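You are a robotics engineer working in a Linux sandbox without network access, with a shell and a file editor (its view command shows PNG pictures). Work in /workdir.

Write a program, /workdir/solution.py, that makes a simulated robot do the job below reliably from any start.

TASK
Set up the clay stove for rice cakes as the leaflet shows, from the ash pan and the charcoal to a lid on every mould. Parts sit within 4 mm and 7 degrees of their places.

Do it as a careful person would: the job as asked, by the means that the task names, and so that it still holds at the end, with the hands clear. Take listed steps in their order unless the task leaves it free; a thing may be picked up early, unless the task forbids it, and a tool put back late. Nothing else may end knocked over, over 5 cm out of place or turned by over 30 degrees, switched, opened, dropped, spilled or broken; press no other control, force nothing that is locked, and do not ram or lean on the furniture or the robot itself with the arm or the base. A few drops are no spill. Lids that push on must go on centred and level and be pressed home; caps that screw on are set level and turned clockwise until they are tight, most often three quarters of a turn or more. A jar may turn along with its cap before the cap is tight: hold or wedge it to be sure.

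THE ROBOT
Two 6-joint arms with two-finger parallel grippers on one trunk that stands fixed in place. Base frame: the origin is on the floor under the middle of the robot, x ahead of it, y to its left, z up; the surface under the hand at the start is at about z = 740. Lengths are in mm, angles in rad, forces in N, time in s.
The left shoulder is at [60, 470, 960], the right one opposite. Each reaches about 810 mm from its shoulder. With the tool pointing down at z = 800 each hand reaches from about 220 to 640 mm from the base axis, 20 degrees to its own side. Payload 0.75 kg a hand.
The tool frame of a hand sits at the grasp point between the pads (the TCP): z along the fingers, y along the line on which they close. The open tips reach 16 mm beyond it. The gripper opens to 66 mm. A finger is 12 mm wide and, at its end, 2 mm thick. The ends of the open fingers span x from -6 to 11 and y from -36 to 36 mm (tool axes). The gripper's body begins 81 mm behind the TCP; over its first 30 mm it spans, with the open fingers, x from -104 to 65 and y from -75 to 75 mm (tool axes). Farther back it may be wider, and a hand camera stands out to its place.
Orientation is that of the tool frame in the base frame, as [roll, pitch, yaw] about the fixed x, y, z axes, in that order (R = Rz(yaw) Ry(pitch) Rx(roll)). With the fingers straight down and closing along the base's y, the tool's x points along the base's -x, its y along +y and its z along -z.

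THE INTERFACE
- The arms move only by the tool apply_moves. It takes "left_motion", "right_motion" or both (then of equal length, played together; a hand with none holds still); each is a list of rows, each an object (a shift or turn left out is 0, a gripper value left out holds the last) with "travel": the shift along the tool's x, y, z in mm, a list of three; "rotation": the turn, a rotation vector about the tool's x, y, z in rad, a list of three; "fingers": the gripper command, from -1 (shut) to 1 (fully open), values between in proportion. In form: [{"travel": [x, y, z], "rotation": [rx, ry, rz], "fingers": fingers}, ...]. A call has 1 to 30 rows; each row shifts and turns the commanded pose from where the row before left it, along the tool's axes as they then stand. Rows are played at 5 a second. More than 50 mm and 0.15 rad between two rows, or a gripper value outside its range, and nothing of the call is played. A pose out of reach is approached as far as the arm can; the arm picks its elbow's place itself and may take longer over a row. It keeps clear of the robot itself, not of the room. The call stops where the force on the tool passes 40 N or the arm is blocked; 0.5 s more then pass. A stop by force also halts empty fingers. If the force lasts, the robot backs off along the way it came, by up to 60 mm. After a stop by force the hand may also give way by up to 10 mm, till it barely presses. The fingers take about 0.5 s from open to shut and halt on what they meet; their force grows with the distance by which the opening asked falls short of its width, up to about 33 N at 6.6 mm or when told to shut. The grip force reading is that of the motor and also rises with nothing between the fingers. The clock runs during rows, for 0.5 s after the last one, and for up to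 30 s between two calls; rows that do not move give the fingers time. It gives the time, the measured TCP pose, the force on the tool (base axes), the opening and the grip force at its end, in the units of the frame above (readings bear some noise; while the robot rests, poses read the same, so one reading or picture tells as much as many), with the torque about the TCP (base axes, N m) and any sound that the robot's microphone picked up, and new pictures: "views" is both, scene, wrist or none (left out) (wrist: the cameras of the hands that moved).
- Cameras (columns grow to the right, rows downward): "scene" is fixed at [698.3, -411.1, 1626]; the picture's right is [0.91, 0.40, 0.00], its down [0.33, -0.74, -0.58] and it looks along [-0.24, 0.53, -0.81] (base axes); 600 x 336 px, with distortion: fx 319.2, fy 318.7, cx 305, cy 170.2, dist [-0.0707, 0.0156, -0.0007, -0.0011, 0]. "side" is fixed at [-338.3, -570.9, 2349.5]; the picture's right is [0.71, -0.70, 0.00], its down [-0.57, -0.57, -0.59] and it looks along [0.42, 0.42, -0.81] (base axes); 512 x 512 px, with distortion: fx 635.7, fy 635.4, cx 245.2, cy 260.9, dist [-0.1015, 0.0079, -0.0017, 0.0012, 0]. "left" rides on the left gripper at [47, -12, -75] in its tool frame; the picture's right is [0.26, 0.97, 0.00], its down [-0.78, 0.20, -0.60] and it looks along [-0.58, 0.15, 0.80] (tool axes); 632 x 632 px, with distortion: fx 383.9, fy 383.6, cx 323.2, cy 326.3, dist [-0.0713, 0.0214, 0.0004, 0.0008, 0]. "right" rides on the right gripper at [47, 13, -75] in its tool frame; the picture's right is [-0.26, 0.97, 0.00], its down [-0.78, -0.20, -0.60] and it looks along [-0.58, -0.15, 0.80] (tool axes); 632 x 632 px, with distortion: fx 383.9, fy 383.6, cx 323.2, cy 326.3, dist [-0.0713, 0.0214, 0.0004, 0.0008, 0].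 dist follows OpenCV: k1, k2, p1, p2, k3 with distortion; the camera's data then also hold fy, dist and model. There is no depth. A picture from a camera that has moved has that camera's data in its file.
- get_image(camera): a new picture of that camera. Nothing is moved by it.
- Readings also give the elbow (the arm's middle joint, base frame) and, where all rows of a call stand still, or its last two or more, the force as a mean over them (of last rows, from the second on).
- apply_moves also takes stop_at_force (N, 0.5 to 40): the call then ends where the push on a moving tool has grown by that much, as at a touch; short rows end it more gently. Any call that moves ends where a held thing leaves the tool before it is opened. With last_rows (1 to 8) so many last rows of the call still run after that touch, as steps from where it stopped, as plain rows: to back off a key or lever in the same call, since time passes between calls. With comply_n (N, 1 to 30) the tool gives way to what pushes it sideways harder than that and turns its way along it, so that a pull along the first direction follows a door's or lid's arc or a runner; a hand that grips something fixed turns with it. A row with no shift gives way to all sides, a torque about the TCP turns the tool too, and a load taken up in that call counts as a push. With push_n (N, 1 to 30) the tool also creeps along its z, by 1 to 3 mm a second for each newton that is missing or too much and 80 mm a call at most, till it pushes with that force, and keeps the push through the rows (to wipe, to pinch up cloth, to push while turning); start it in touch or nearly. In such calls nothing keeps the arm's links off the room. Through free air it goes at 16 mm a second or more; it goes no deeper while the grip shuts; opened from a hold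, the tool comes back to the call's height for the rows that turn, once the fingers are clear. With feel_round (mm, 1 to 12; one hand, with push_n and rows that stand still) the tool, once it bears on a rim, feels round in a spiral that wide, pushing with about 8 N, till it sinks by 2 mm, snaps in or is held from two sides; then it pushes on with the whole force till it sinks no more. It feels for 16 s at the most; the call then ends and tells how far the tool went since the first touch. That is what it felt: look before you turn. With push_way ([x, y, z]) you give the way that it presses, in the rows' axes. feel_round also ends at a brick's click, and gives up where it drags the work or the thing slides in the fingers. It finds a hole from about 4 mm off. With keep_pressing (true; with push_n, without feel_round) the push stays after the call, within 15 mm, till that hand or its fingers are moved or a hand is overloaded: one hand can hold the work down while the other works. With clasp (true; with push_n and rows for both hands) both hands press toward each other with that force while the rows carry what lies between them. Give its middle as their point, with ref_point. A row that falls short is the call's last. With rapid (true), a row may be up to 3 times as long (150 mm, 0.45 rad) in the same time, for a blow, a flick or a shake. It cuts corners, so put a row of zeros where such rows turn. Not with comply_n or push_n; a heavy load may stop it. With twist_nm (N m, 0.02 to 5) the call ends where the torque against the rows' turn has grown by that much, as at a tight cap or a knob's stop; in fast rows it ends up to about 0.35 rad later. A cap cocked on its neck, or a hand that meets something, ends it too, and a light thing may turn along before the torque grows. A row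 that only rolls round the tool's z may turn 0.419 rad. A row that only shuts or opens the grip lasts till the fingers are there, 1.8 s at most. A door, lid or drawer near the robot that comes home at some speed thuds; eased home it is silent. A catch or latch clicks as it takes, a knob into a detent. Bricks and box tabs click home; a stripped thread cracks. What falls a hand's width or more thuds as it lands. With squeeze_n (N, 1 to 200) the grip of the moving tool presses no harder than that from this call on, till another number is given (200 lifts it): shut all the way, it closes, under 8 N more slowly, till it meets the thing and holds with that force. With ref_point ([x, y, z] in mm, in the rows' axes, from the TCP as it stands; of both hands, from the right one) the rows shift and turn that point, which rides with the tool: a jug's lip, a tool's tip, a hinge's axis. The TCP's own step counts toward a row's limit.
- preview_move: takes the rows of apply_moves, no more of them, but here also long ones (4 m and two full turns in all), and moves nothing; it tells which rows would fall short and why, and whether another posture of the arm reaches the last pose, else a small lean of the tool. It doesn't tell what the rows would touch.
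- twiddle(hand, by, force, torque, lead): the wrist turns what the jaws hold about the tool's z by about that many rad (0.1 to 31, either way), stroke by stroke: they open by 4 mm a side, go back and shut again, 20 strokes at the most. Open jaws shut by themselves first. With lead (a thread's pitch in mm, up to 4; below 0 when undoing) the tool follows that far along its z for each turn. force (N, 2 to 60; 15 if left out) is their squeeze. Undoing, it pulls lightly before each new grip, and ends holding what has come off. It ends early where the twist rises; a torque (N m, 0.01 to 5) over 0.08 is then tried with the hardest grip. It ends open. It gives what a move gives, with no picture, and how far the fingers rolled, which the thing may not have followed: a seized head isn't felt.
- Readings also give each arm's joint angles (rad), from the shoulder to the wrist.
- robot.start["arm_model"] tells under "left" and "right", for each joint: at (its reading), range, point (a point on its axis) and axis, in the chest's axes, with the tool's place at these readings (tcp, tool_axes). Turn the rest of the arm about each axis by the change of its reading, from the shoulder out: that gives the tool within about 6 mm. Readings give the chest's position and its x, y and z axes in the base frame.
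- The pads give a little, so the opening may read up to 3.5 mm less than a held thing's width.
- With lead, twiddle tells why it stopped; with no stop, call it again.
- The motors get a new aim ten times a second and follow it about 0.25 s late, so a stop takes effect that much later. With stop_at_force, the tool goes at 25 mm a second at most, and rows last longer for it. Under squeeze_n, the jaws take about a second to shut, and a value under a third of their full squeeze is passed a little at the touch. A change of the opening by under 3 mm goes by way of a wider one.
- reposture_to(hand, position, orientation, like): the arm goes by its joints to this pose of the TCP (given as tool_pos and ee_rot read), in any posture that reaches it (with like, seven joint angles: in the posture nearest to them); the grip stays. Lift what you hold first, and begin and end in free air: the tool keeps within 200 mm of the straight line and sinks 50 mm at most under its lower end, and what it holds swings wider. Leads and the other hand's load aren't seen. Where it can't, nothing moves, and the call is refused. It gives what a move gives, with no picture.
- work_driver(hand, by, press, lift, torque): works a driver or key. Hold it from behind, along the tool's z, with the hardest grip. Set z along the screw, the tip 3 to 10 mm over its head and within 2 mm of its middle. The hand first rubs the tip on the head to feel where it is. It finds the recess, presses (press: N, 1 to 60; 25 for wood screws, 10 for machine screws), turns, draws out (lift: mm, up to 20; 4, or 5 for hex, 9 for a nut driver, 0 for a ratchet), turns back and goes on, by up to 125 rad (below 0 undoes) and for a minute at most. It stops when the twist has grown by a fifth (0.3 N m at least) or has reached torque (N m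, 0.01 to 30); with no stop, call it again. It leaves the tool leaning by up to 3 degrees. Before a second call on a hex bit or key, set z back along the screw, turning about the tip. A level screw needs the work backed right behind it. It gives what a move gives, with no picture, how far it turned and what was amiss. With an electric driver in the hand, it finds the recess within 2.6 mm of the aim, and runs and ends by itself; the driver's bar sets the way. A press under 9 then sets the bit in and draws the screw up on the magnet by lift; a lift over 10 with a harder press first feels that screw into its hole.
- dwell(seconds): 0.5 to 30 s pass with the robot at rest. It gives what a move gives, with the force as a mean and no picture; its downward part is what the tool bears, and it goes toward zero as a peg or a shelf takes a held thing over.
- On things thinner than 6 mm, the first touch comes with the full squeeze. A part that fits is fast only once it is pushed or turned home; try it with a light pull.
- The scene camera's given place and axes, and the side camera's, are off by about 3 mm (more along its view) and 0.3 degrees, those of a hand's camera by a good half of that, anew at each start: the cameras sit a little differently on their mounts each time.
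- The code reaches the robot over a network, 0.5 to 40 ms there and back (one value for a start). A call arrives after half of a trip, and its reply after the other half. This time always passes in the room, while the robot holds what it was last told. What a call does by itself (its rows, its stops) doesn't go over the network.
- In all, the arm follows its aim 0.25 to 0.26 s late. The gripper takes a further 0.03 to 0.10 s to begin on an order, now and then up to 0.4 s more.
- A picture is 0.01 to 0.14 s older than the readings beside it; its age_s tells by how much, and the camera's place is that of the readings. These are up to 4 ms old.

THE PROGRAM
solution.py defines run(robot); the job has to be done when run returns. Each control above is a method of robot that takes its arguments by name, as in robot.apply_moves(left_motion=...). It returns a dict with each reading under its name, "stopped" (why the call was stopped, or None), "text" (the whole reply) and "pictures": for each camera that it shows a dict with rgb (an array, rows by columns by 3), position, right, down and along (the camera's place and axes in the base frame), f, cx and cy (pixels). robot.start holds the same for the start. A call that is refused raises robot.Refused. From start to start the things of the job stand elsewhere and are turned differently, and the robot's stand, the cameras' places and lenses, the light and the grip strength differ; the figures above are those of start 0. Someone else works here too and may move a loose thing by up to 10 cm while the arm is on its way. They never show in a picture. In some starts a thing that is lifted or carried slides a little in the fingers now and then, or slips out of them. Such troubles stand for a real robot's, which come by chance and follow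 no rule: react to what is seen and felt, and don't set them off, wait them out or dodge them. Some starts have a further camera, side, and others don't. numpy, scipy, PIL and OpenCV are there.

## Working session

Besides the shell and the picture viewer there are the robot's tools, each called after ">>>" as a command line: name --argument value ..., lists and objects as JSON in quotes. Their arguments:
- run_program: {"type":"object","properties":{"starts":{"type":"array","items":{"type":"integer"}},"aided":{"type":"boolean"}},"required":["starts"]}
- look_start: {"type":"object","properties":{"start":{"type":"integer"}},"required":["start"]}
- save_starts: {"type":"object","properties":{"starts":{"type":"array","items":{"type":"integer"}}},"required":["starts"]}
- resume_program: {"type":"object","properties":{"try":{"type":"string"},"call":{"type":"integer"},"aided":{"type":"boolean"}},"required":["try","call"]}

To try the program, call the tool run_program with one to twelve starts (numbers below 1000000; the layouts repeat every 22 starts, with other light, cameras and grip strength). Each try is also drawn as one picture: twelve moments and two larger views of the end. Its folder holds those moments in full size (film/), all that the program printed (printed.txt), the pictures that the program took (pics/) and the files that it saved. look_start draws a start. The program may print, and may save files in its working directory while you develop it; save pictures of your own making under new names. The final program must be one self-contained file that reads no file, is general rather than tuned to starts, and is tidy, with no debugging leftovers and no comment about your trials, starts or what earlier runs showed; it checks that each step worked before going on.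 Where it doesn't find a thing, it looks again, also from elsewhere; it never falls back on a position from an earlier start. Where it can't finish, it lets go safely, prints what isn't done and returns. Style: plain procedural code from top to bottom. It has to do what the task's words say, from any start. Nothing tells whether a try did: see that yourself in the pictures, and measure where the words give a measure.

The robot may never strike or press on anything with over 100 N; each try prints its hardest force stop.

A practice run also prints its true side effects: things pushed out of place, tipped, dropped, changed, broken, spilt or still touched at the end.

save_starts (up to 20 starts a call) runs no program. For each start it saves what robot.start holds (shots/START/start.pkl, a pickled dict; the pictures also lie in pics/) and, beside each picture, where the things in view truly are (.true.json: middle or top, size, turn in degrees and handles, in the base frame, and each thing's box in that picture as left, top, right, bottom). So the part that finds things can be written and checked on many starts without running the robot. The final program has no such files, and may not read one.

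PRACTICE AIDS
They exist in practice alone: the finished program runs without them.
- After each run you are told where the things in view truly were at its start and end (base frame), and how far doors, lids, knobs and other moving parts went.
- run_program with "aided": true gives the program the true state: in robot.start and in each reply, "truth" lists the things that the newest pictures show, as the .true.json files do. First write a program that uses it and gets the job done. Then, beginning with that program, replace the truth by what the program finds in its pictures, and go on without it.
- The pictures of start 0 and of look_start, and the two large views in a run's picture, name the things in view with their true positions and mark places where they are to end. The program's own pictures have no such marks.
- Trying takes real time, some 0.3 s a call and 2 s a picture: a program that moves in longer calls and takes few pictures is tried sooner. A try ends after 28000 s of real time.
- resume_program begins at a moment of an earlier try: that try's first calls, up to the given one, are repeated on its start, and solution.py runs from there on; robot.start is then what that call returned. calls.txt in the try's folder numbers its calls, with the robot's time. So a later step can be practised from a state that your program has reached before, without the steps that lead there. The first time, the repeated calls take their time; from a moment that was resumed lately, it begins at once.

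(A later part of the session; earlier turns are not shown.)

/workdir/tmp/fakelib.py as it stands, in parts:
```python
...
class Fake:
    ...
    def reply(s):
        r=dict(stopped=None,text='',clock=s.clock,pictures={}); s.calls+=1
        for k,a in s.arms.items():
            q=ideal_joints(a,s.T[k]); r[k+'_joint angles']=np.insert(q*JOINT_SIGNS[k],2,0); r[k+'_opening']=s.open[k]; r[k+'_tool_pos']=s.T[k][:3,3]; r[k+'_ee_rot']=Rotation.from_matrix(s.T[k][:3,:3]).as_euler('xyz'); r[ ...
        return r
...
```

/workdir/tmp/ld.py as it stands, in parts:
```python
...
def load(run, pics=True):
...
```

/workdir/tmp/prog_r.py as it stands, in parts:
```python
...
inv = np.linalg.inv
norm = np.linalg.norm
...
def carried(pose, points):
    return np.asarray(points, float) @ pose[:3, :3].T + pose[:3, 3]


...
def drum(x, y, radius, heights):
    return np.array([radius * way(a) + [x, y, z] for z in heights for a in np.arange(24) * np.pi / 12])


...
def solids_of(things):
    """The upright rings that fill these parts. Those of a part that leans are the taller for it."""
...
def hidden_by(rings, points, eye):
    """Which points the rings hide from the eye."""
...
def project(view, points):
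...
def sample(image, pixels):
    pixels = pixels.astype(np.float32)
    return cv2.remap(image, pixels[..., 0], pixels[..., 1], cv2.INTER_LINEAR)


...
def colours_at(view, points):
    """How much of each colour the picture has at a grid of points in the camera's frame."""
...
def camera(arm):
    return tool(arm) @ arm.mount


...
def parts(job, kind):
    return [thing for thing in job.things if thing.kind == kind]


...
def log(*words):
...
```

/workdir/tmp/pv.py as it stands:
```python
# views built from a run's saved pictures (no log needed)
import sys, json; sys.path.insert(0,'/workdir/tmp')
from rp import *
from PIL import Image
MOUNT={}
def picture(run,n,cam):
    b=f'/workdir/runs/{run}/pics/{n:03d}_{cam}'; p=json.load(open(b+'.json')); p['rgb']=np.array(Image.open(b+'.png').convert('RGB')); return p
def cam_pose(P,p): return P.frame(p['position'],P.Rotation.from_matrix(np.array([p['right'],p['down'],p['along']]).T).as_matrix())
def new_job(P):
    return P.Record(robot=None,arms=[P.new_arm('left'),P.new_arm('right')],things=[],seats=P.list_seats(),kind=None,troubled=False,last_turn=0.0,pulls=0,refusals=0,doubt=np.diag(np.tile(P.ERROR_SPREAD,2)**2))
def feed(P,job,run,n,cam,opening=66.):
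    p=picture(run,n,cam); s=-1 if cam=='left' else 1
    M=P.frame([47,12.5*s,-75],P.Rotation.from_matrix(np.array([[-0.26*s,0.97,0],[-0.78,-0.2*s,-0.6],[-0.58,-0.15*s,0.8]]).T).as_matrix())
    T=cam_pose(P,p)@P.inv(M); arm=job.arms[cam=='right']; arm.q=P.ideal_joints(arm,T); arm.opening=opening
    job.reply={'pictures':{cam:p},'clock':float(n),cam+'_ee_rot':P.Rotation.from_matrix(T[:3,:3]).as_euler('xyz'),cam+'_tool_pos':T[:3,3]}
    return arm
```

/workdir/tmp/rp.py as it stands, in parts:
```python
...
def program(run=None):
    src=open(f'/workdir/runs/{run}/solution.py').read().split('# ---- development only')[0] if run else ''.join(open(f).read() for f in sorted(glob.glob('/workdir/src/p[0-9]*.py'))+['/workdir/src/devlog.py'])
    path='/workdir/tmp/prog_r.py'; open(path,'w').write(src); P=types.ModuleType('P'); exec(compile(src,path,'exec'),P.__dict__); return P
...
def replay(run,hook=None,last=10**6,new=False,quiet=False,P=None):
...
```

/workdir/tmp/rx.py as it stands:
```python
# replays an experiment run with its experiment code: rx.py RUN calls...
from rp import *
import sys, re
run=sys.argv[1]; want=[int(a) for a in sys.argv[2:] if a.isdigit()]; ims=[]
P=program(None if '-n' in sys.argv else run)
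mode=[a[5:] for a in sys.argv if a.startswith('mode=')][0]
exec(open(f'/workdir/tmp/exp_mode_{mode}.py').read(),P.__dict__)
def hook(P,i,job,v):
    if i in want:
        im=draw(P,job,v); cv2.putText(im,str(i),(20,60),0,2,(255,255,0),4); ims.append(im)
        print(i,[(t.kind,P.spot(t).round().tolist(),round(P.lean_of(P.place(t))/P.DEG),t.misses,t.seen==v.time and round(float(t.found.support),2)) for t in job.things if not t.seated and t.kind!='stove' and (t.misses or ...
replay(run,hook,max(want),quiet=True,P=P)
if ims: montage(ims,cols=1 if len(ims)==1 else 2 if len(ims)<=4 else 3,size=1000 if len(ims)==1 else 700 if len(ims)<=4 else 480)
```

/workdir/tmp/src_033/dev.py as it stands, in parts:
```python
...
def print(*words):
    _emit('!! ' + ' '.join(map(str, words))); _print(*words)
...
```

```bash
cd /workdir && for s in 161 162 163 164; do echo == $s; grep -E "!!|INJECTED" runs/036_start$s/dev.txt | cut -c1-200 | tail -45; done
```

```text
== 161
18 !! the stove is not where it was seen
35 !! the stove is not where it was seen
51 !! the stove is not where it was seen
67 !! the stove is not where it was seen
83 !! the stove is not where it was seen
99 !! the stove is not where it was seen
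116 !! the stove is not where it was seen
173 INJECTED drop of mould wanted 96 [('plate', [8, -11, 117], 0), ('mould', [8, -11, 121], 0), ('mould', [0, -98, 134], 0)]
173 !! the left arm was stopped: the held thing left the tool
249 INJECTED drop of mould wanted 99 [('plate', [9, -11, 117], 0), ('mould', [9, -11, 121], 0), ('mould', [-25, -69, 121], 0), ('mould', [42, -68, 121], 0), ('mould', [-26, 48, 121], 0), ('mould', [-6
249 !! the left arm was stopped: the held thing left the tool
365 !! no loose mould was found
365 !! GAVE UP mould [('plate', [8, -11, 117], 0), ('mould', [8, -11, 121], 0), ('mould', [-26, -69, 121], 0), ('mould', [-27, 48, 121], 0), ('mould', [-61, -11, 121], 0), ('mould', [69, -113, 133], 7
376 INJECTED drop of lid wanted 71 [('plate', [8, -11, 117], 0), ('mould', [8, -11, 121], 0), ('mould', [-26, -69, 121], 0), ('lid', [-49, 22, 150], 0), ('mould', [-27, 48, 121], 0), ('mould', [-61, -
376 !! the left arm was stopped: the held thing left the tool
433 INJECTED drop of lid wanted 106 [('plate', [8, -11, 117], 0), ('mould', [8, -11, 121], 0), ('lid', [-48, -105, 146], 26), ('lid', [7, -11, 144], 0), ('mould', [-27, 48, 121], 0), ('mould', [-61, -
433 !! the left arm was stopped: the held thing left the tool
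485 INJECTED drop of lid wanted 104 [('plate', [8, -11, 117], 0), ('mould', [8, -11, 121], 0), ('mould', [-26, -69, 121], 0), ('lid', [7, -11, 144], 0), ('mould', [-27, 48, 121], 0), ('mould', [-61, -
485 !! the left arm was stopped: the held thing left the tool
544 INJECTED drop of lid wanted 63 [('plate', [8, -11, 117], 0), ('mould', [8, -11, 121], 0), ('mould', [-26, -69, 121], 0), ('lid', [7, -11, 144], 0), ('mould', [42, -69, 121], 0), ('mould', [-27, 48
544 !! the left arm was stopped: the held thing left the tool
576 !! Not done: 1 mould, 1 lid
== 162
19 !! the left arm was stopped: stopped in row 2 (left hand): the held thing left the tool; the commanded pose is now the measured one
46 INJECTED drop of mould wanted 25 [('mould', [-22, -12, 134], 0)]
46 !! the left arm was stopped: the held thing left the tool
72 INJECTED drop of mould wanted 124 [('mould', [-13, -165, 11], 180)]
72 !! the left arm was stopped: the held thing left the tool
106 INJECTED drop of mould wanted 130 [('mould', [104, -195, 11], 180), ('mould', [-12, -165, 11], 180)]
106 !! the left arm was stopped: the held thing left the tool
169 INJECTED drop of mould wanted 46 [('mould', [103, -193, 11], 180), ('mould', [-13, -163, 11], 180), ('mould', [-36, -53, 126], 14)]
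169 !! the left arm was stopped: the held thing left the tool
180 !! the mould has swung in the fingers
201 !! the overturned mould is not where it was seen
228 !! the overturned mould is not where it was seen
235 !! the mould is not where it was seen
240 !! the mould is not where it was seen
244 !! the overturned mould is not where it was seen
251 !! the mould is not where it was seen
256 !! the mould is not where it was seen
261 !! the mould is not where it was seen
282 INJECTED drop of mould wanted 99 [('mould', [-18, -102, 134], 0)]
282 !! the left arm was stopped: the held thing left the tool
298 !! GAVE UP mould [('mould', [-17, -101, 134], 0)]
306 INJECTED drop of lid wanted 149 [('lid', [-137, -79, 17], 130), ('mould', [-17, -101, 134], 0)]
306 !! the left arm was stopped: the held thing left the tool
312 !! the lid is not where it was seen
322 !! the lid is not where it was seen
423 INJECTED drop of lid wanted 95 [('lid', [-132, -78, 17], 130), ('mould', [-5, -110, 134], 0), ('lid', [-36, -59, 137], 14)]
423 !! the left arm was stopped: the held thing left the tool
506 !! Not done: 1 mould, 1 lid
== 163
19 !! the stove is not where it was seen
34 !! the plate slipped out of the fingers
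49 !! the stove is not where it was seen
64 !! the left arm was stopped: stopped in row 18 (left hand): the held thing left the tool; the commanded pose is now the measured one
77 !! the stove is not where it was seen
92 !! the left arm was stopped: stopped in row 9 (left hand): the held thing left the tool; the commanded pose is now the measured one
121 INJECTED drop of mould wanted 62 [('mould', [-61, -22, 134], 0)]
121 !! the left arm was stopped: the held thing left the tool
152 INJECTED drop of mould wanted 38 [('mould', [-62, -3, 126], 21)]
152 !! the left arm was stopped: the held thing left the tool
161 !! the fingers missed the mould
169 !! the fingers landed on the mould
205 INJECTED drop of mould wanted 105 [('mould', [-62, -168, 11], 180)]
205 !! the left arm was stopped: the held thing left the tool
233 INJECTED drop of mould wanted 118 [('mould', [-62, -168, 11], 180), ('mould', [-30, -61, 126], 15)]
233 !! the left arm was stopped: the held thing left the tool
246 !! the mould has swung in the fingers
322 INJECTED drop of mould wanted 101 [('mould', [-63, -168, 11], 180)]
322 !! the left arm was stopped: the held thing left the tool
369 !! the overturned mould is not where it was seen
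373 !! the mould is not where it was seen
377 !! the overturned mould is not where it was seen
387 INJECTED drop of mould wanted 133 [('mould', [-295, -34, 18], 40)]
387 !! the left arm was stopped: the held thing left the tool
394 !! the mould is not where it was seen
444 INJECTED drop of lid wanted 136 []
444 !! the left arm was stopped: the held thing left the tool
472 INJECTED drop of lid wanted 74 [('lid', [-67, -5, 148], 18)]
472 !! the left arm was stopped: the held thing left the tool
483 !! the lid has swung in the fingers
572 INJECTED drop of lid wanted 84 [('lid', [271, -292, 31], 76)]
572 !! the left arm was stopped: the held thing left the tool
643 !! no arm can bring the lid to its place
646 !! no arm can bring the lid to its place
658 !! no arm can bring the lid to its place
669 !! no arm can bring the lid to its place
680 !! no arm can bring the lid to its place
691 !! no arm can bring the lid to its place
694 !! no arm can bring the lid to its place
707 !! no arm can bring the lid to its place
720 !! no arm can bring the lid to its place
733 !! no arm can bring the lid to its place
733 !! GAVE UP lid [('lid', [271, -292, 31], 76)]
738 !! Not done: 1 lid
== 164
268 !! no arm can bring the mould to its place
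272 !! the mould is not where it was seen
277 !! the mould is not where it was seen
282 !! the mould is not where it was seen
282 !! GAVE UP mould [('plate', [-13, 1, 117], 0), ('mould', [19, -58, 121], 0), ('mould', [-81, 1, 121], 0), ('mould', [54, 0, 121], 0), ('mould', [-12, 1, 121], 0), ('mould', [22, 61, 121], 0)]
294 INJECTED drop of lid wanted 121 [('plate', [-13, 1, 117], 0), ('mould', [18, -58, 121], 0), ('mould', [-81, 1, 121], 0), ('mould', [53, 0, 121], 0), ('mould', [-13, 1, 121], 0), ('mould', [22, 61,
294 !! the left arm was stopped: the held thing left the tool
306 !! the lid has swung in the fingers
358 INJECTED drop of lid wanted 139 [('plate', [-13, 1, 117], 0), ('mould', [19, -58, 121], 0), ('lid', [19, -58, 144], 0), ('mould', [-81, 1, 121], 0), ('mould', [53, 0, 121], 0), ('mould', [-13, 1, 
358 !! the left arm was stopped: the held thing left the tool
394 INJECTED drop of lid wanted 88 [('plate', [-14, 1, 117], 0), ('mould', [19, -58, 121], 0), ('lid', [20, -58, 144], 0), ('mould', [-81, 1, 121], 0), ('lid', [54, 0, 144], 0), ('mould', [53, 0, 121]
394 !! the left arm was stopped: the held thing left the tool
402 !! the fingers missed the lid
409 !! the fingers missed the lid
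417 !! the fingers missed the lid
425 !! the fingers missed the lid
432 !! the fingers missed the lid
439 !! the fingers missed the lid
447 !! the fingers missed the lid
454 !! the fingers missed the lid
461 !! the fingers missed the lid
461 !! GAVE UP lid [('plate', [-14, 1, 117], 0), ('mould', [19, -58, 121], 0), ('lid', [20, -58, 144], 0), ('mould', [-81, 1, 121], 0), ('lid', [54, 0, 144], 0), ('mould', [53, 0, 121], 0), ('mould', 
469 !! the fingers missed the lid
476 !! the fingers missed the lid
484 !! the fingers missed the lid
495 !! the fingers missed the lid
503 !! the fingers missed the lid
511 !! the fingers missed the lid
518 !! the fingers missed the lid
525 !! the fingers missed the lid
532 !! the fingers missed the lid
539 !! the fingers missed the lid
539 !! GAVE UP lid [('plate', [-14, 1, 117], 0), ('mould', [19, -58, 121], 0), ('lid', [20, -58, 144], 0), ('mould', [-81, 1, 121], 0), ('lid', [54, 0, 144], 0), ('mould', [53, 0, 121], 0), ('mould', 
548 !! the fingers missed the lid
555 !! the fingers missed the lid
562 !! the fingers missed the lid
569 !! the fingers missed the lid
578 !! the fingers missed the lid
585 !! the fingers missed the lid
593 !! the fingers missed the lid
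604 !! the fingers missed the lid
613 !! the fingers missed the lid
622 !! the fingers missed the lid
622 !! GAVE UP lid [('plate', [-14, 1, 117], 0), ('mould', [19, -58, 121], 0), ('lid', [20, -58, 144], 0), ('mould', [-81, 1, 121], 0), ('lid', [54, 0, 144], 0), ('mould', [53, 0, 121], 0), ('mould', 
627 !! Not done: 1 mould, 4 lid
```

```bash
cd /workdir && awk '$1>=186 && $1<=300' runs/036_start162/dev.txt | cut -c1-170 | grep -v "sits\|sink" ; cd tmp && python rx.py 036_start162 201 228 235 240 244 251 256 261 mode=d36
```

```text
188 take L t0 [st71] mould [334 521 740] S1.00 clock 360
192   hold L t0 [-0.6  0.1  0.  -0.4 -1.1 -0.4] S0.98 op 55.5 []
193   hold L t1 [-0.6  0.2 -0.   0.3 -0.8 -0.4] S0.93 op 55.5 [st100 pl100 mo100 mo100]
194   hold L t1 [-0.5  0.1  0.1  0.1 -1.  -0.4] S0.87 op 55.5 [st100 pl100 mo100 mo100]
196   down [-0.1 -0.2  0.5] tips 2.4
201 take L t40 [st81] overturned mould [455 185 740] UNSEEN clock 387
201 !! the overturned mould is not where it was seen
205 take L t8 [] overturned mould [571 156 740] S1.00 clock 396
209   hold L t8 [ 0.9  0.2 -1.4 -0.8  2.8 -0.3] S0.87 op 57.4 []
210   hold L t11 [ 0.7  0.1 -1.3 -1.7  2.7 -0.9] S0.87 op 57.4 [st72]
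215 take L t0 [] mould [348 527 740] S1.00 clock 422
219   hold L t0 [-0.3  0.   0.5 -0.9 -1.   0.1] S1.00 op 55.8 []
220   hold L t1 [-0.3  0.   0.8 -0.7 -1.4  0.1] S0.94 op 55.8 [st84 pl96 mo98 mo100]
221   hold L t1 [-0.2  0.   0.8 -0.6 -1.3  0.1] S0.96 op 55.8 [st87 pl87 mo95 mo85 mo98]
224   down [-0.1  0.4  0.2] tips 1.5
228 take L t40 [st82] miss:overturned mould overturned mould [455 186 740] UNSEEN clock 445
228 !! the overturned mould is not where it was seen
235 take L t28 [st81 mo98 mo87 mo87] miss:mould mould [456 186 727] UNSEEN clock 464
235 !! the mould is not where it was seen
240 take L t28 [st83 pl60 mo94 mo91 mo91] mould [455 186 728] UNSEEN clock 477
240 !! the mould is not where it was seen
244 take L t40 [st87] miss:overturned mould overturned mould [456 184 740] UNSEEN clock 487
244 !! the overturned mould is not where it was seen
251 take L t28 [st85 pl72 mo98 mo88 mo93] miss:mould mould [456 186 728] UNSEEN clock 506
251 !! the mould is not where it was seen
256 take L t28 [st85 pl66 mo94 mo74 mo95] miss:mould mould [455 186 728] UNSEEN clock 520
256 !! the mould is not where it was seen
261 take L t28 [st82 mo98 mo87 mo100] mould [455 186 728] UNSEEN clock 534
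261 !! the mould is not where it was seen
265 take L t40 [st82] overturned mould [454 185 740] S1.00 clock 543
269   hold L t40 [-0.5 -0.  -0.7 -0.2  0.2 -0.4] S0.97 op 57.0 [st81]
270   hold L t66 [-0.5 -0.  -0.7 -0.2  0.2 -0.4] S0.97 op 57.2 [st81]
271   tip [ 2.7 -5.4  4.5]
275 take L t1 [] mould [477 130 740] S1.00 clock 563
280   hold L t0 [ 0.2  0.   1.3  0.2 -1.3  0.1] S1.00 op 56.0 []
282 INJECTED drop of mould wanted 99 [('mould', [-18, -102, 134], 0)]
282 !! the left arm was stopped: the held thing left the tool
288 take L t16 [] lid [658 244 740] S1.00 clock 587
293   hold L t16 [-0.1  0.1 -0.5  0.1 -0.2 -0. ] S0.85 op 16.5 []
294   hold L t16 [-0.1  0.1 -0.4 -0.1 -0.3 -0. ] S0.85 op 16.5 []
298 !! GAVE UP mould [('mould', [-17, -101, 134], 0)]
299 take L t0 [st100] lid [275 222 740] S1.00 clock 606
201 [('overturned mould', [455.0, 186.0, 740.0], 0, 0, 1.0)]
228 [('overturned mould', [455.0, 186.0, 740.0], 0, 1, False)]
235 [('mould', [456.0, 186.0, 727.0], 3, 1, False)]
240 [('lid', [276.0, 222.0, 740.0], 0, 0, 0.85), ('pan', [270.0, 509.0, 740.0], 1, 0, 0.61), ('overturned mould', [456.0, 184.0, 740.0], 0, 0, 0.79)]
244 [('overturned mould', [456.0, 184.0, 740.0], 0, 1, False)]
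251 [('mould', [456.0, 186.0, 728.0], 4, 1, False)]
256 [('lid', [276.0, 222.0, 740.0], 0, 0, 0.84), ('pan', [270.0, 509.0, 740.0], 1, 0, 0.65), ('mould', [455.0, 186.0, 728.0], 3, 1, False)]
261 [('overturned mould', [455.0, 185.0, 740.0], 0, 0, 0.76)]
```

View /workdir/tmp/m.png

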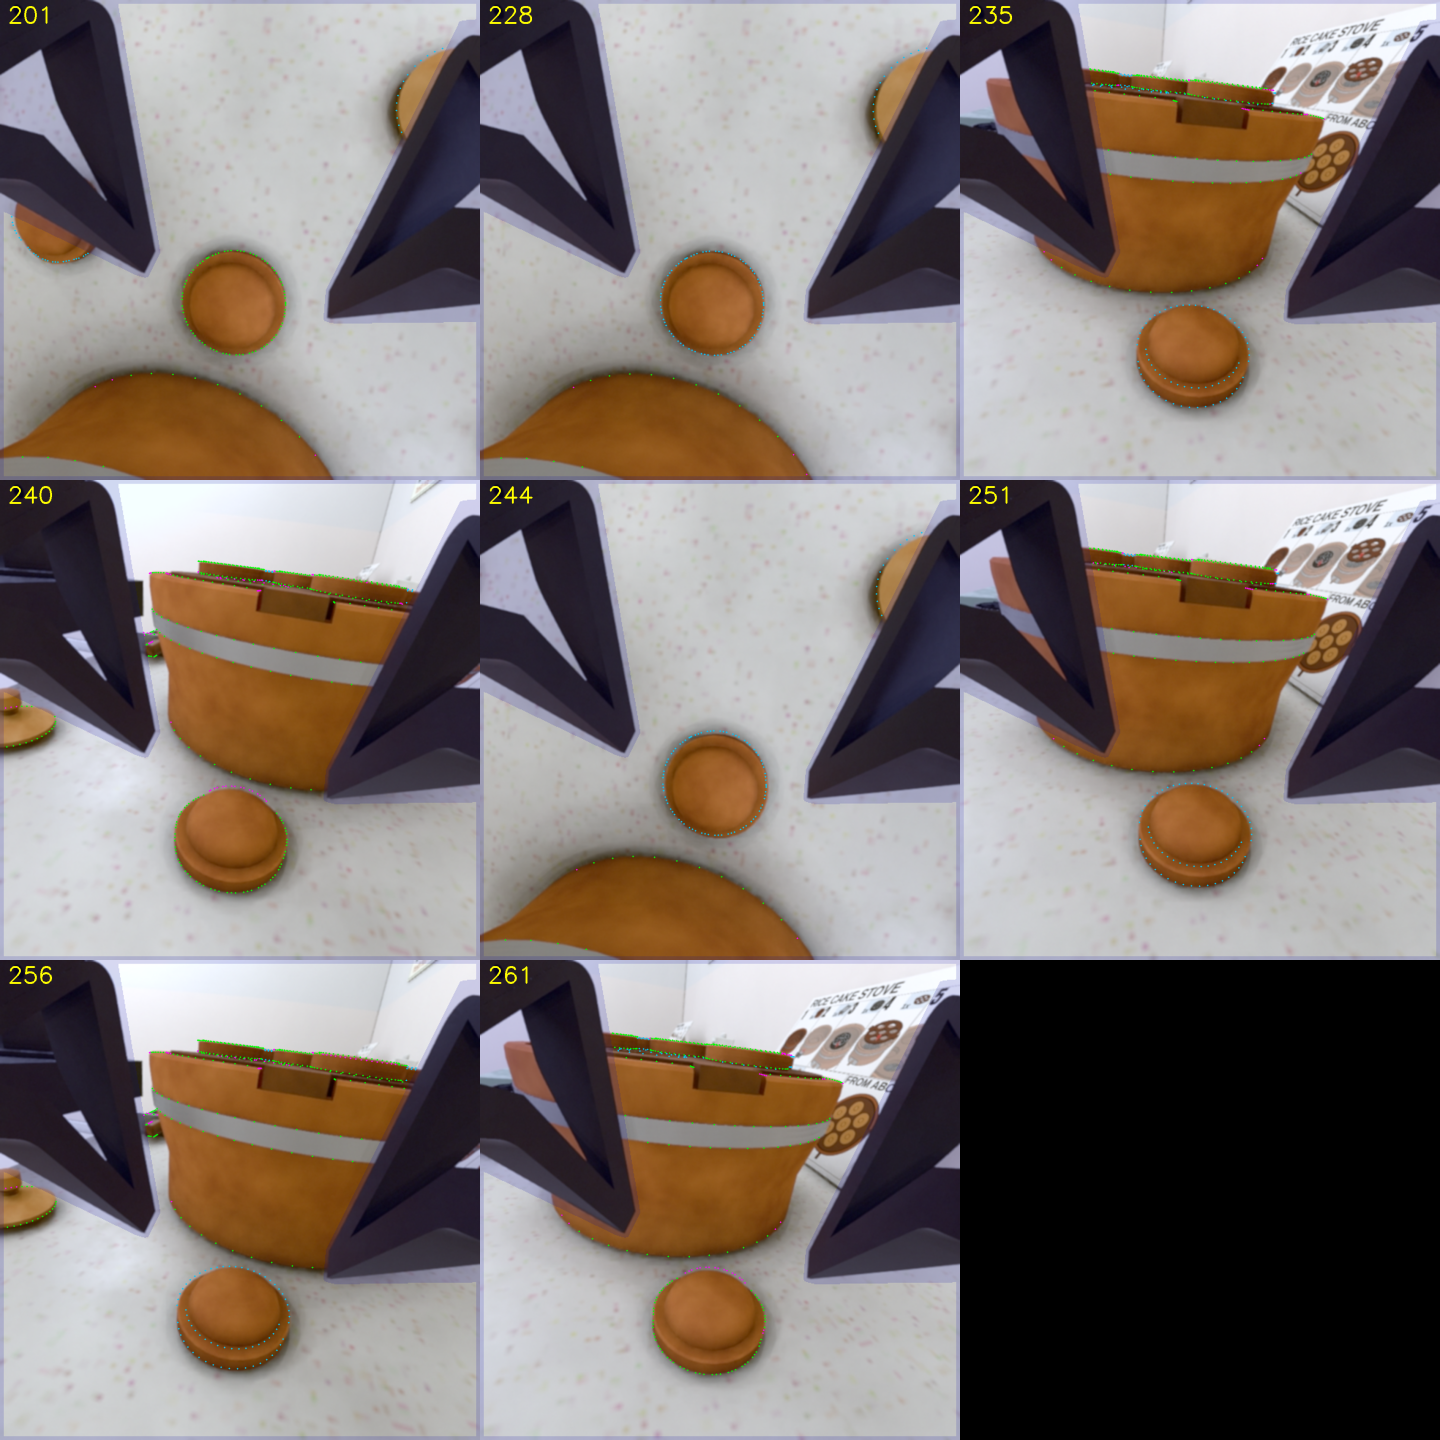

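```bash
cd /workdir/tmp && cat ld.py | head -40; cat > colm.py <<'EOF'
# colour in the middle of small parts, against the truth
from rp import *
import sys
run=sys.argv[1]; mode=sys.argv[2]
P=program(run)
if mode!='-': exec(open(f'/workdir/tmp/exp_mode_{mode}.py').read(),P.__dict__)
out=[]
def hook(P,i,job,v):
    T=job.reply.get('truth') or []
    for t in T:
        n=t['name'].split()[-1]
        if n in('mould','lid') and t['centre'][2]<790:
            c=np.array(t['centre'],float); top=np.array([c[0],c[1],740+(22 if n=='mould' else 20 if t['tilt']>90 else 7)])
            pts=P.carried(P.inv(P.camera(v.arm)),P.drum(top[0],top[1],13,[top[2]]))[None]
            if pts[0,:,2].min()<50 or np.linalg.norm(pts[0,0])>450: continue
            px=P.project(v,pts)
            if px.min()<5 or px.max()>625: continue
            col=P.colours_at(v,pts)
            if col['free'].mean()<0.9: continue
            rgb=P.sample(v.rgb,px)[0]
            eye=P.camera(v.arm)[:3,3]-top
            if P.hidden_by(P.solids_of(P.parts(job,'stove')),top[None],P.camera(v.arm)[:3,3]).any(): continue
            out.append((run,i,n,int(t['tilt']),round(float(np.degrees(np.arccos(eye[2]/np.linalg.norm(eye))))),np.median(rgb,0).round().tolist(),round(float(np.median(rgb[:,1]/(rgb[:,0]+1))),3),round(float(col['pale'].mean()),2),round(float(col['tan'].mean()),2)))
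replay(run,hook,10**6,quiet=True,P=P)
pickle.dump(out,open(f'/workdir/tmp/colm_{run}.pkl','wb'))
EOF
ls ../runs | tail -32 | tr '\n' ' '; (python colm.py 036_start162 d36 & python colm.py 036_start163 d36; wait)
```

```text
import pickle, glob, os, numpy as np, cv2
from PIL import Image
def load(run, pics=True):
    log = pickle.load(open(f'/workdir/runs/{run}/log.pkl', 'rb'))
    if pics:
        H = {}
        for f in glob.glob(f'/workdir/runs/{run}/pics/*.png'):
            if f.endswith(('left.png', 'right.png', 'scene.png', 'side.png')):
                a = np.array(Image.open(f).convert('RGB')); H[int(a[::7, ::7].astype(np.int64).sum())] = (a, f)
        for _, _, r in log:
            for c, p in r['pictures'].items():
                if p['hash'] in H: p['rgb'], p['file'] = H[p['hash']]
    return log
def montage(ims, cols=3, size=520, out='/workdir/tmp/m.png'):
    ims = [cv2.resize(i, (size, int(size * i.shape[0] / i.shape[1])), interpolation=cv2.INTER_AREA if i.shape[1] > size else cv2.INTER_CUBIC) for i in ims]
    h = max(i.shape[0] for i in ims); ims = [np.pad(i, ((0, h - i.shape[0]), (0, 0), (0, 0))) for i in ims]
    while len(ims) % cols: ims.append(np.zeros_like(ims[0]))
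    Image.fromarray(np.vstack([np.hstack(ims[i:i + cols]) for i in range(0, len(ims), cols)]).astype(np.uint8)).save(out)
def scatter(x, y, c=None, xr=None, yr=None, size=(280, 300), xt=None, title=''):
    w, h = size; im = np.full((h, w, 3), 255, np.uint8); x = np.asarray(x, float); y = np.asarray(y, float)
    xr = xr or (x.min(), x.max()); yr = yr or (y.min(), y.max()); fx = lambda v: int(30 + (v - xr[0]) / (xr[1] - xr[0] + 1e-9) * (w - 40)); fy = lambda v: int(h - 18 - (v - yr[0]) / (yr[1] - yr[0] + 1e-9) * (h - 30))
    for v, l in (xt or [(v, '%.3g' % v) for v in np.linspace(*xr, 5)]): cv2.line(im, (fx(v), 0), (fx(v), h - 16), (220,) * 3); cv2.putText(im, str(l), (fx(v) - 10, h - 4), 0, .35, (0, 0, 0))
    for v in np.linspace(*yr, 5): cv2.line(im, (28, fy(v)), (w, fy(v)), (220,) * 3); cv2.putText(im, '%.2g' % v, (0, fy(v) + 3), 0, .35, (0, 0, 0))
    c = np.zeros(len(x)) if c is None else np.asarray(c, float); col = cv2.applyColorMap((255 * (c - c.min()) / (np.ptp(c) + 1e-9)).astype(np.uint8)[None], cv2.COLORMAP_JET)[0][:, ::-1]
    for a, b, k in zip(x, y, col): cv2.circle(im, (fx(a), fy(b)), 2, tuple(int(v) for v in k), -1)
    cv2.putText(im, title, (35, 10), 0, .4, (0, 0, 0)); return im
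030_start136 030_start137 030_start138 031_start139 031_start140 031_start141 031_start142 031_start143 031_start144 031_start145 031_start146 031_start147 031_start148 032_start141 032_start143 032_start149 033_start149 033_start150 033_start151 033_start152 034_start153 034_start154 034_start155 034_start156 035_start157 035_start158 035_start159 035_start160 036_start161 036_start162 036_start163 036_start164 
```

```bash
cd /workdir/tmp && (python colm.py 033_start149 over & python colm.py 033_start150 over; wait; python colm.py 033_start151 over & python colm.py 033_start152 over; wait; python colm.py 036_start161 d36 & python colm.py 036_start164 d36; wait) ; cat > colr.py <<'EOF'
import pickle,glob,numpy as np,collections
G=collections.defaultdict(list)
for f in glob.glob('/workdir/tmp/colm_*.pkl'):
    for r in pickle.load(open(f,'rb')):
        k=(r[2],'over' if r[3]>100 else 'up' if r[3]<5 else 'lean'); G[k+(r[0],)].append(r)
for k in sorted(G):
    a=np.array([[r[4],r[6],r[7],r[8],*r[5]] for r in G[k]])
    if k[1]!='lean': print(k,len(a),'g/r',np.percentile(a[:,1],[0,10,50,90,100]).round(3),'tan',np.percentile(a[:,3],[0,10,50,90,100]).round(2),'rgb',np.median(a[:,4:],0))
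EOF
python colr.py
```

```text
The stove is set up.
the overturned lid is not where it was seen
no arm can bring the overturned lid to its place
no arm can bring the overturned lid to its place
no arm can bring the overturned lid to its place
no arm can bring the overturned lid to its place
no arm can bring the overturned lid to its place
no arm can bring the overturned lid to its place
no arm can bring the overturned lid to its place
no arm can bring the overturned lid to its place
no arm can bring the overturned lid to its place
Not done: 1 lid
the left arm was stopped: stopped in row 12 (left hand): the held thing left the tool; the commanded pose is now the measured one
the basket is not where it was seen
the basket is not where it was seen
the basket is not where it was seen
the basket is not where it was seen
the basket is not where it was seen
the basket is not where it was seen
the basket is not where it was seen
the basket is not where it was seen
the basket is not where it was seen
Not done: 1 plate, 1 basket, 7 mould, 7 lid
the lid is not where it was seen
the lid is not where it was seen
The stove is set up.
('lid', 'over', '033_start149') 13 g/r [0.589 0.599 0.636 0.654 0.655] tan [0.39 0.66 0.96 1.   1.  ] rgb [151.  97.  40.]
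('lid', 'over', '033_start150') 9 g/r [0.571 0.571 0.653 0.684 0.686] tan [0.25 0.36 0.57 1.   1.  ] rgb [132. 108.  49.]
('lid', 'over', '033_start152') 4 g/r [0.567 0.585 0.645 0.664 0.665] tan [0.09 0.32 0.94 1.   1.  ] rgb [149.   96.5  38. ]
('lid', 'over', '036_start162') 16 g/r [0.575 0.623 0.646 0.665 0.675] tan [0.55 0.58 0.74 1.   1.  ] rgb [120.   79.5  39. ]
('lid', 'up', '033_start149') 40 g/r [0.612 0.617 0.637 0.654 0.674] tan [0.87 0.92 1.   1.   1.  ] rgb [147.5  93.   40. ]
('lid', 'up', '033_start150') 99 g/r [0.636 0.646 0.664 0.686 0.952] tan [0.   0.79 0.96 1.   1.  ] rgb [157. 105.  55.]
('lid', 'up', '033_start151') 27 g/r [0.648 0.656 0.662 0.674 0.685] tan [0.96 0.99 1.   1.   1.  ] rgb [159. 106.  60.]
('lid', 'up', '033_start152') 70 g/r [0.539 0.628 0.641 0.657 0.684] tan [0.83 0.94 1.   1.   1.  ] rgb [148.   96.   40.5]
('lid', 'up', '036_start161') 127 g/r [0.537 0.638 0.66  0.682 0.7  ] tan [0.81 0.94 1.   1.   1.  ] rgb [151. 100.  55.]
('lid', 'up', '036_start162') 76 g/r [0.619 0.64  0.662 0.682 0.725] tan [0.92 0.97 1.   1.   1.  ] rgb [156.5 103.   57.5]
('lid', 'up', '036_start163') 70 g/r [0.553 0.621 0.634 0.645 0.672] tan [0.8  0.91 1.   1.   1.  ] rgb [148.   94.   41.5]
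('lid', 'up', '036_start164') 94 g/r [0.6   0.652 0.674 0.699 0.721] tan [0.71 0.88 1.   1.   1.  ] rgb [166.5 113.   68. ]
('mould', 'over', '033_start150') 9 g/r [0.48  0.499 0.51  0.729 0.784] tan [0.49 0.5  0.77 0.82 0.84] rgb [138.  72.  24.]
('mould', 'over', '033_start152') 4 g/r [0.507 0.509 0.514 0.529 0.534] tan [0.91 0.93 0.98 0.98 0.98] rgb [137.5  72.   22. ]
('mould', 'over', '036_start162') 21 g/r [0.479 0.482 0.491 0.495 0.498] tan [0.72 0.72 0.75 0.83 0.89] rgb [126.  62.  20.]
('mould', 'over', '036_start163') 12 g/r [0.463 0.465 0.48  0.498 0.502] tan [0.64 0.64 0.77 0.89 0.9 ] rgb [127.   61.5  18.5]
('mould', 'up', '033_start149') 33 g/r [0.345 0.402 0.436 0.469 0.493] tan [0.   0.   0.   0.06 0.3 ] rgb [48. 22.  4.]
('mould', 'up', '033_start150') 42 g/r [0.417 0.437 0.468 0.49  0.502] tan [0.04 0.09 0.22 0.35 0.39] rgb [54.  26.   5.5]
('mould', 'up', '033_start151') 27 g/r [0.437 0.447 0.471 0.487 0.506] tan [0. 0. 0. 0. 0.] rgb [43. 21.  5.]
('mould', 'up', '033_start152') 28 g/r [0.424 0.449 0.477 0.497 0.505] tan [0. 0. 0. 0. 0.] rgb [47. 23.  3.]
('mould', 'up', '036_start161') 34 g/r [0.45  0.456 0.482 0.497 0.508] tan [0.   0.05 0.12 0.29 0.43] rgb [59. 29. 10.]
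('mould', 'up', '036_start162') 30 g/r [0.388 0.412 0.452 0.481 0.482] tan [0.   0.   0.   0.   0.43] rgb [47. 22.  5.]
('mould', 'up', '036_start163') 33 g/r [0.326 0.403 0.448 0.467 0.48 ] tan [0.   0.   0.   0.29 0.5 ] rgb [49. 22.  5.]
('mould', 'up', '036_start164') 43 g/r [0.381 0.413 0.465 0.499 0.54 ] tan [0.   0.15 0.26 0.4  0.58] rgb [50. 23.  6.]
```

```bash
cd /workdir/tmp && cat > colr.py <<'EOF'
import pickle,glob,numpy as np,collections
G=collections.defaultdict(list)
for f in glob.glob('/workdir/tmp/colm_*.pkl'):
    for r in pickle.load(open(f,'rb')):
        k=(r[2],'over' if r[3]>100 else 'up' if r[3]<5 else 'lean'); G[k+(r[0],)].append(r)
for k in sorted(G):
    a=np.array([[r[4],r[6],r[7],r[8],*r[5]] for r in G[k]])
    print(k,len(a),'red',np.percentile(a[:,4],[0,10,50,90,100]).round(),'green',np.percentile(a[:,5],[0,10,50,90,100]).round())
EOF
python colr.py; cat colstat.py | head -30
```

```text
('lid', 'lean', '036_start163') 19 red [108. 108. 113. 119. 124.] green [ 68.  84.  93.  98. 100.]
('lid', 'over', '033_start149') 13 red [ 84. 107. 151. 162. 164.] green [ 50.  65.  97. 103. 108.]
('lid', 'over', '033_start150') 9 red [ 78.  82. 132. 164. 166.] green [ 46.  48. 108. 111. 115.]
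('lid', 'over', '033_start152') 4 red [ 70.  91. 149. 159. 160.] green [ 41.  55.  96. 105. 105.]
('lid', 'over', '036_start162') 16 red [ 93.  95. 120. 141. 155.] green [ 56.  58.  80.  90. 105.]
('lid', 'up', '033_start149') 40 red [121. 131. 148. 178. 193.] green [ 75.  82.  93. 118. 127.]
('lid', 'up', '033_start150') 99 red [107. 143. 157. 168. 186.] green [ 91.  94. 105. 116. 130.]
('lid', 'up', '033_start151') 27 red [141. 150. 159. 177. 182.] green [ 94.  99. 106. 117. 122.]
('lid', 'up', '033_start152') 70 red [111. 136. 148. 167. 189.] green [ 63.  86.  96. 110. 131.]
('lid', 'up', '036_start161') 127 red [132. 142. 151. 164. 209.] green [ 70.  91. 100. 112. 148.]
('lid', 'up', '036_start162') 76 red [127. 142. 156. 182. 224.] green [ 83.  90. 103. 123. 158.]
('lid', 'up', '036_start163') 70 red [119. 136. 148. 176. 193.] green [ 71.  86.  94. 111. 130.]
('lid', 'up', '036_start164') 94 red [121. 147. 166. 185. 215.] green [ 77.  98. 113. 128. 149.]
('mould', 'lean', '036_start161') 1 red [70. 70. 70. 70. 70.] green [31. 31. 31. 31. 31.]
('mould', 'lean', '036_start163') 2 red [34. 34. 36. 38. 38.] green [11. 11. 12. 12. 12.]
('mould', 'over', '033_start150') 9 red [126. 126. 138. 163. 167.] green [ 61.  68.  72. 120. 134.]
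('mould', 'over', '033_start152') 4 red [130. 132. 138. 141. 142.] green [67. 68. 72. 76. 78.]
('mould', 'over', '036_start162') 21 red [120. 122. 126. 128. 141.] green [60. 61. 62. 64. 71.]
('mould', 'over', '036_start163') 12 red [118. 118. 127. 152. 165.] green [56. 56. 62. 78. 82.]
('mould', 'up', '033_start149') 33 red [34. 41. 48. 74. 98.] green [12. 17. 22. 34. 44.]
('mould', 'up', '033_start150') 42 red [45. 48. 54. 89. 97.] green [20. 22. 26. 39. 48.]
('mould', 'up', '033_start151') 27 red [36. 39. 43. 50. 55.] green [15. 18. 21. 24. 27.]
('mould', 'up', '033_start152') 28 red [39. 42. 47. 53. 55.] green [19. 20. 23. 26. 28.]
('mould', 'up', '036_start161') 34 red [ 46.  52.  59.  80. 101.] green [22. 26. 29. 39. 47.]
('mould', 'up', '036_start162') 30 red [ 33.  40.  47.  70. 104.] green [14. 17. 22. 32. 52.]
('mould', 'up', '036_start163') 33 red [28. 39. 49. 55. 99.] green [ 9. 16. 22. 27. 44.]
('mould', 'up', '036_start164') 43 red [ 35.  42.  50.  72. 147.] green [13. 18. 23. 32. 80.]
from pv import *
import multiprocessing as mp
def one(run):
    out=[]; lug=[]
    def hook(P,i,job,v):
        eye=P.inv(P.camera(v.arm))
        def col(pose,r,z):
            px=P.project(v,P.carried(eye@pose,P.drum(0,0,r,[z])))[None]; ok=P.sample(v.free,px)[0]>0
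            return np.median(P.sample(v.rgb,px)[0][ok],0) if ok.sum()>12 else None
        for t in job.things:
            if t.seen==v.time and t.kind in('mould','lid') and not t.base:
                pose=P.place(t); d=P.camera(v.arm)[:3,3]-pose[:3,3]
                tr=min((u for u in job.reply['truth']),key=lambda u:np.linalg.norm(np.subtract(u['centre'][:2],pose[:2,3])))
                c=col(pose,13,19 if t.kind=='mould' else 13)
                if c is not None and tr['tilt']<5: out.append((t.kind,*c,np.linalg.norm(d),d[2]/np.linalg.norm(d)))
        for u in job.reply['truth']:
            if u['name']=='clay mould' and u['tilt']>170 and u['centre'][2]>700:
                pose=P.frame([*u['centre'][:2],740]); d=P.camera(v.arm)[:3,3]-pose[:3,3]; pts=P.carried(pose,P.drum(0,0,24,[22]))
                c=col(pose,10,22.5)
                if c is not None and np.linalg.norm(d)<450 and not P.hidden_by(P.solids_of([t for t in job.things if t.kind=='stove']),pts,P.camera(v.arm)[:3,3]).any() and not v.arm.held: out.append(('over',*c,np.linalg.norm(d),d[2]/np.linalg.norm(d)))
    replay(run,hook,last=330 if run[:3]=='021' else 30,quiet=True); return run,out
if __name__=='__main__':
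    runs=['021_start58','021_start59']+[d.split('/')[-1] for d in sorted(glob.glob('/workdir/runs/0[23][0349]_*')) if os.path.exists(d+'/log.pkl')]
    R=[]
    for r in runs:
        try: R.append(one(r))
        except Exception as e: print(r,e)
    pickle.dump(R,open('colstat.pkl','wb'))
    for k in ('lid','mould','over'):
        a=np.array([o[1:] for r,oo in R for o in oo if o[0]==k]); q=[0,1,10,50,90,99,100]
```

```bash
cd /workdir/tmp && python - <<'EOF'
import pickle,numpy as np
R=pickle.load(open('colstat.pkl','rb'))
q=[0,1,10,50,90,99,100]
for k in ('lid','mould','over'):
    a=np.array([o[1:] for r,oo in R for o in oo if o[0]==k]); print(k,len(a),'red',np.percentile(a[:,0],q).round(),'green',np.percentile(a[:,1],q).round(),'g/r',np.percentile(a[:,1]/a[:,0],q).round(3))
for r,oo in R:
    a=np.array([o[1:] for o in oo if o[0]=='over'])
    if len(a): print(r,len(a),a[:,0].min().round(),a[:,0].max().round(),(a[:,1]/a[:,0]).min().round(3),(a[:,1]/a[:,0]).max().round(3))
EOF
```

```text
lid 675 red [108. 120. 133. 149. 163. 175. 183.] green [ 65.  75.  85.  97. 108. 116. 126.] g/r [0.505 0.611 0.63  0.65  0.666 0.677 0.795]
mould 632 red [ 32.  33.  40.  46.  52. 109. 152.] green [12. 14. 18. 22. 25. 55. 82.] g/r [0.357 0.387 0.435 0.476 0.509 0.543 0.563]Traceback (most recent call last):
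  File "<stdin>", line 5, in <module>
IndexError: too many indices for array: array is 1-dimensional, but 2 were indexed
```

```bash
cd /workdir && grep -E "^(249|365) " runs/036_start161/dev.txt | cut -c1-420; awk '$1>=245 && $1<=366' runs/036_start161/dev.txt | cut -c1-130 | grep -v "sits\|sink\|hold\|down" ; cd tmp && python rx.py 036_start161 $(python - <<'EOF'
import pickle
L=pickle.load(open('/workdir/runs/036_start161/log.pkl','rb'))
print(' '.join([str(i) for i in range(250,300) if L[i][2]['pictures']][:4]))
EOF
) mode=d36
```

```text
249 INJECTED drop of mould wanted 99 [('plate', [9, -11, 117], 0), ('mould', [9, -11, 121], 0), ('mould', [-25, -69, 121], 0), ('mould', [42, -68, 121], 0), ('mould', [-26, 48, 121], 0), ('mould', [-60, -11, 121], 0), ('mould', [70, -113, 133], 7)]
249 !! the left arm was stopped: the held thing left the tool
365 !! no loose mould was found
365 !! GAVE UP mould [('plate', [8, -11, 117], 0), ('mould', [8, -11, 121], 0), ('mould', [-26, -69, 121], 0), ('mould', [-27, 48, 121], 0), ('mould', [-61, -11, 121], 0), ('mould', [69, -113, 133], 7)]
249 INJECTED drop of mould wanted 99 [('plate', [9, -11, 117], 0), ('mould', [9, -11, 121], 0), ('mould', [-25, -69, 121], 0), ('m
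249 !! the left arm was stopped: the held thing left the tool
297 take R t21 [] mould [ 624 -165  740] S0.99 clock 628
308 take L t7 [] mould [314 -59 740] S1.00 clock 653
365 !! no loose mould was found
365 !! GAVE UP mould [('plate', [8, -11, 117], 0), ('mould', [8, -11, 121], 0), ('mould', [-26, -69, 121], 0), ('mould', [-27, 48,
254 [('mould', [559.0, 295.0, 851.0], 0, 2, False)]
255 [('lid', [345.0, 118.0, 740.0], 0, 0, 1.0), ('mould', [559.0, 295.0, 851.0], 0, 3, False)]
256 [('lid', [660.0, 67.0, 740.0], 0, 0, 0.92), ('mould', [559.0, 295.0, 851.0], 0, 4, False)]
257 [('basket', [270.0, 819.0, 740.0], 0, 0, 0.63), ('pan', [251.0, 605.0, 740.0], 0, 0, 1.0), ('lid', [299.0, 394.0, 740.0], 0, 0, 1.0), ('lid', [300.0, 300.0, 740.0], 0, 0, 1.0), ('mould', [560.0, 295.0, 851.0], 0, 4, False)]
```

View /workdir/tmp/m.png

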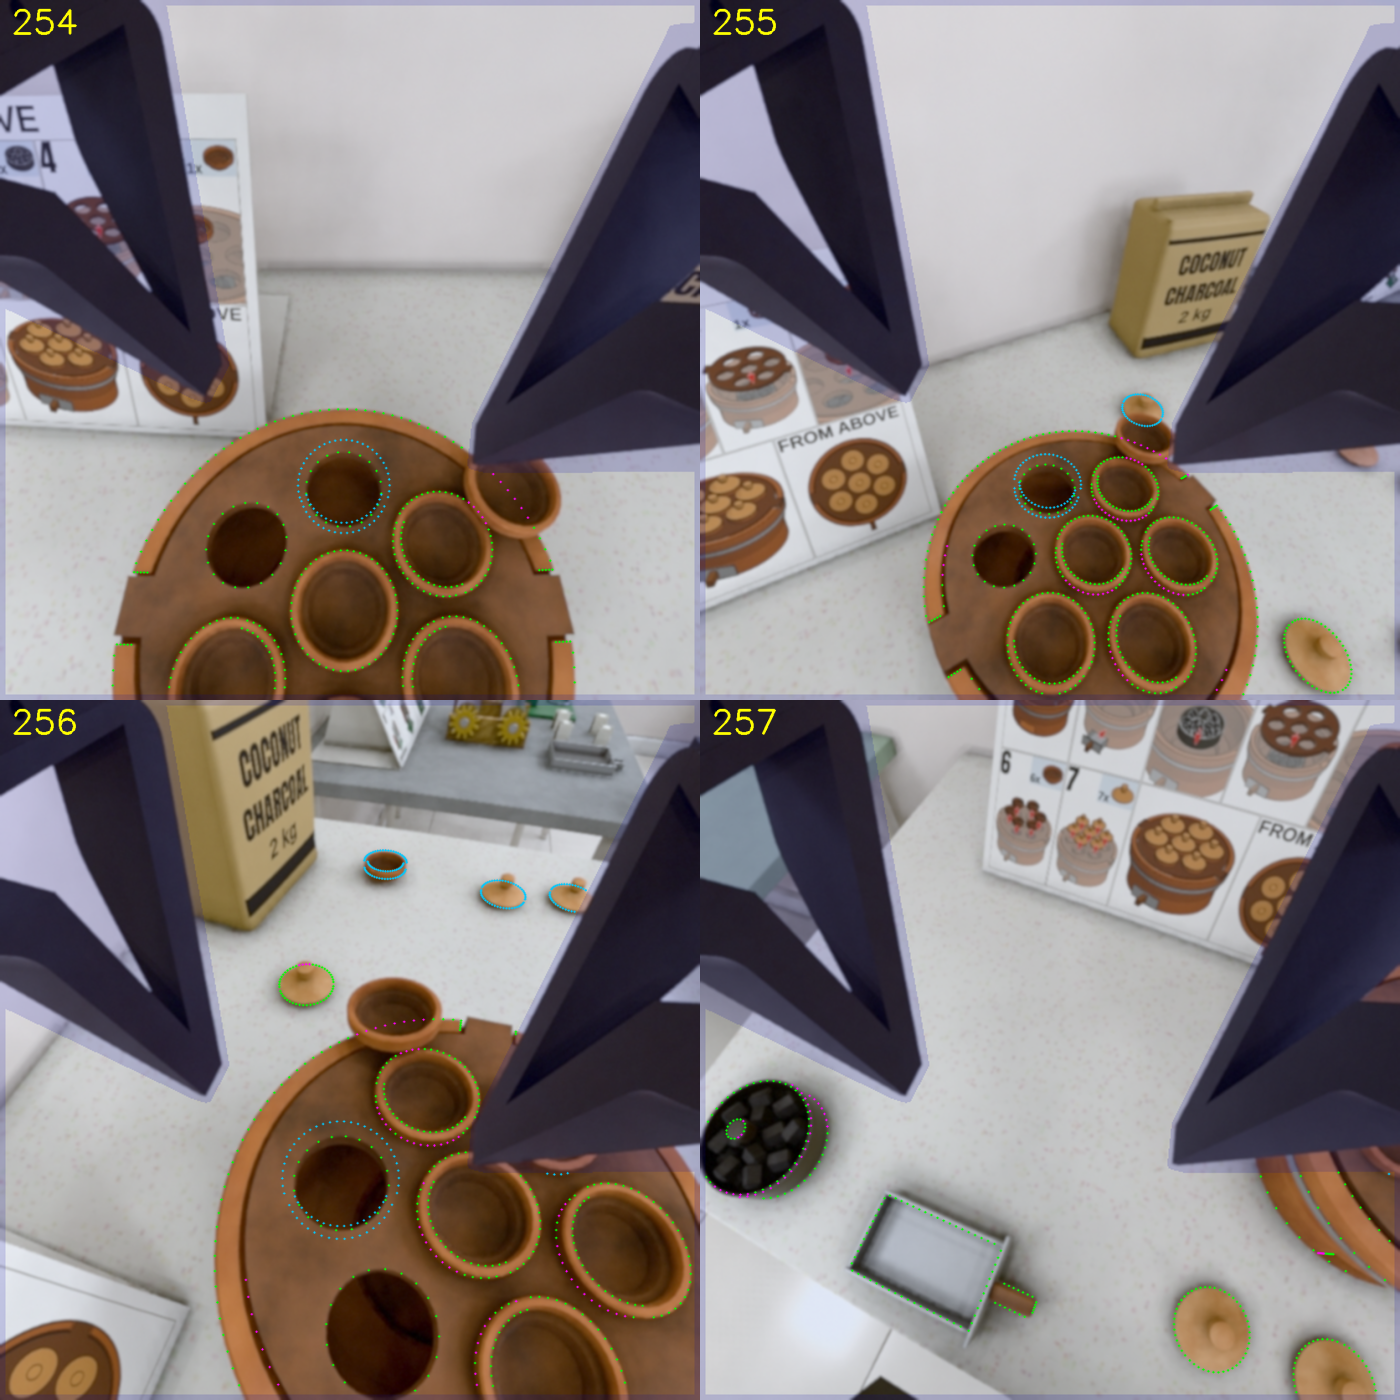

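```bash
cd /workdir && cat tmp/ed.py && diff -rq src tmp/src_033; ls tmp/exp_mode*
```

```text
def sub(f,*pairs):
    f='/workdir/'+f; s=open(f).read()
    for a,b in zip(pairs[::2],pairs[1::2]):
        assert a in s,(f,a); s=s.replace(a,b)
    open(f,'w').write(s)
def between(f,a,b,new):
    f='/workdir/'+f; s=open(f).read(); i=s.index(a); j=s.index(b,i+1) if b else len(s); open(f,'w').write(s[:i]+new+s[j:])
import glob as _g
_sub,_between=sub,between
def _path(f): return f if '/' in f else 'src/'+_g.glob(f'/workdir/src/{f}_*.py')[0].split('/')[-1]
def sub(f,*p): _sub(_path(f),*p)
def between(f,*p): _between(_path(f),*p)
Files src/p1_motion.py and tmp/src_033/p1_motion.py differ
Files src/p2_vision.py and tmp/src_033/p2_vision.py differ
Files src/p3_plan.py and tmp/src_033/p3_plan.py differ
Files src/p4_work.py and tmp/src_033/p4_work.py differ
Files src/p5_main.py and tmp/src_033/p5_main.py differ
tmp/exp_mode.py
tmp/exp_mode_d36.py
tmp/exp_mode_drops.py
tmp/exp_mode_lean.py
tmp/exp_mode_over.py
```

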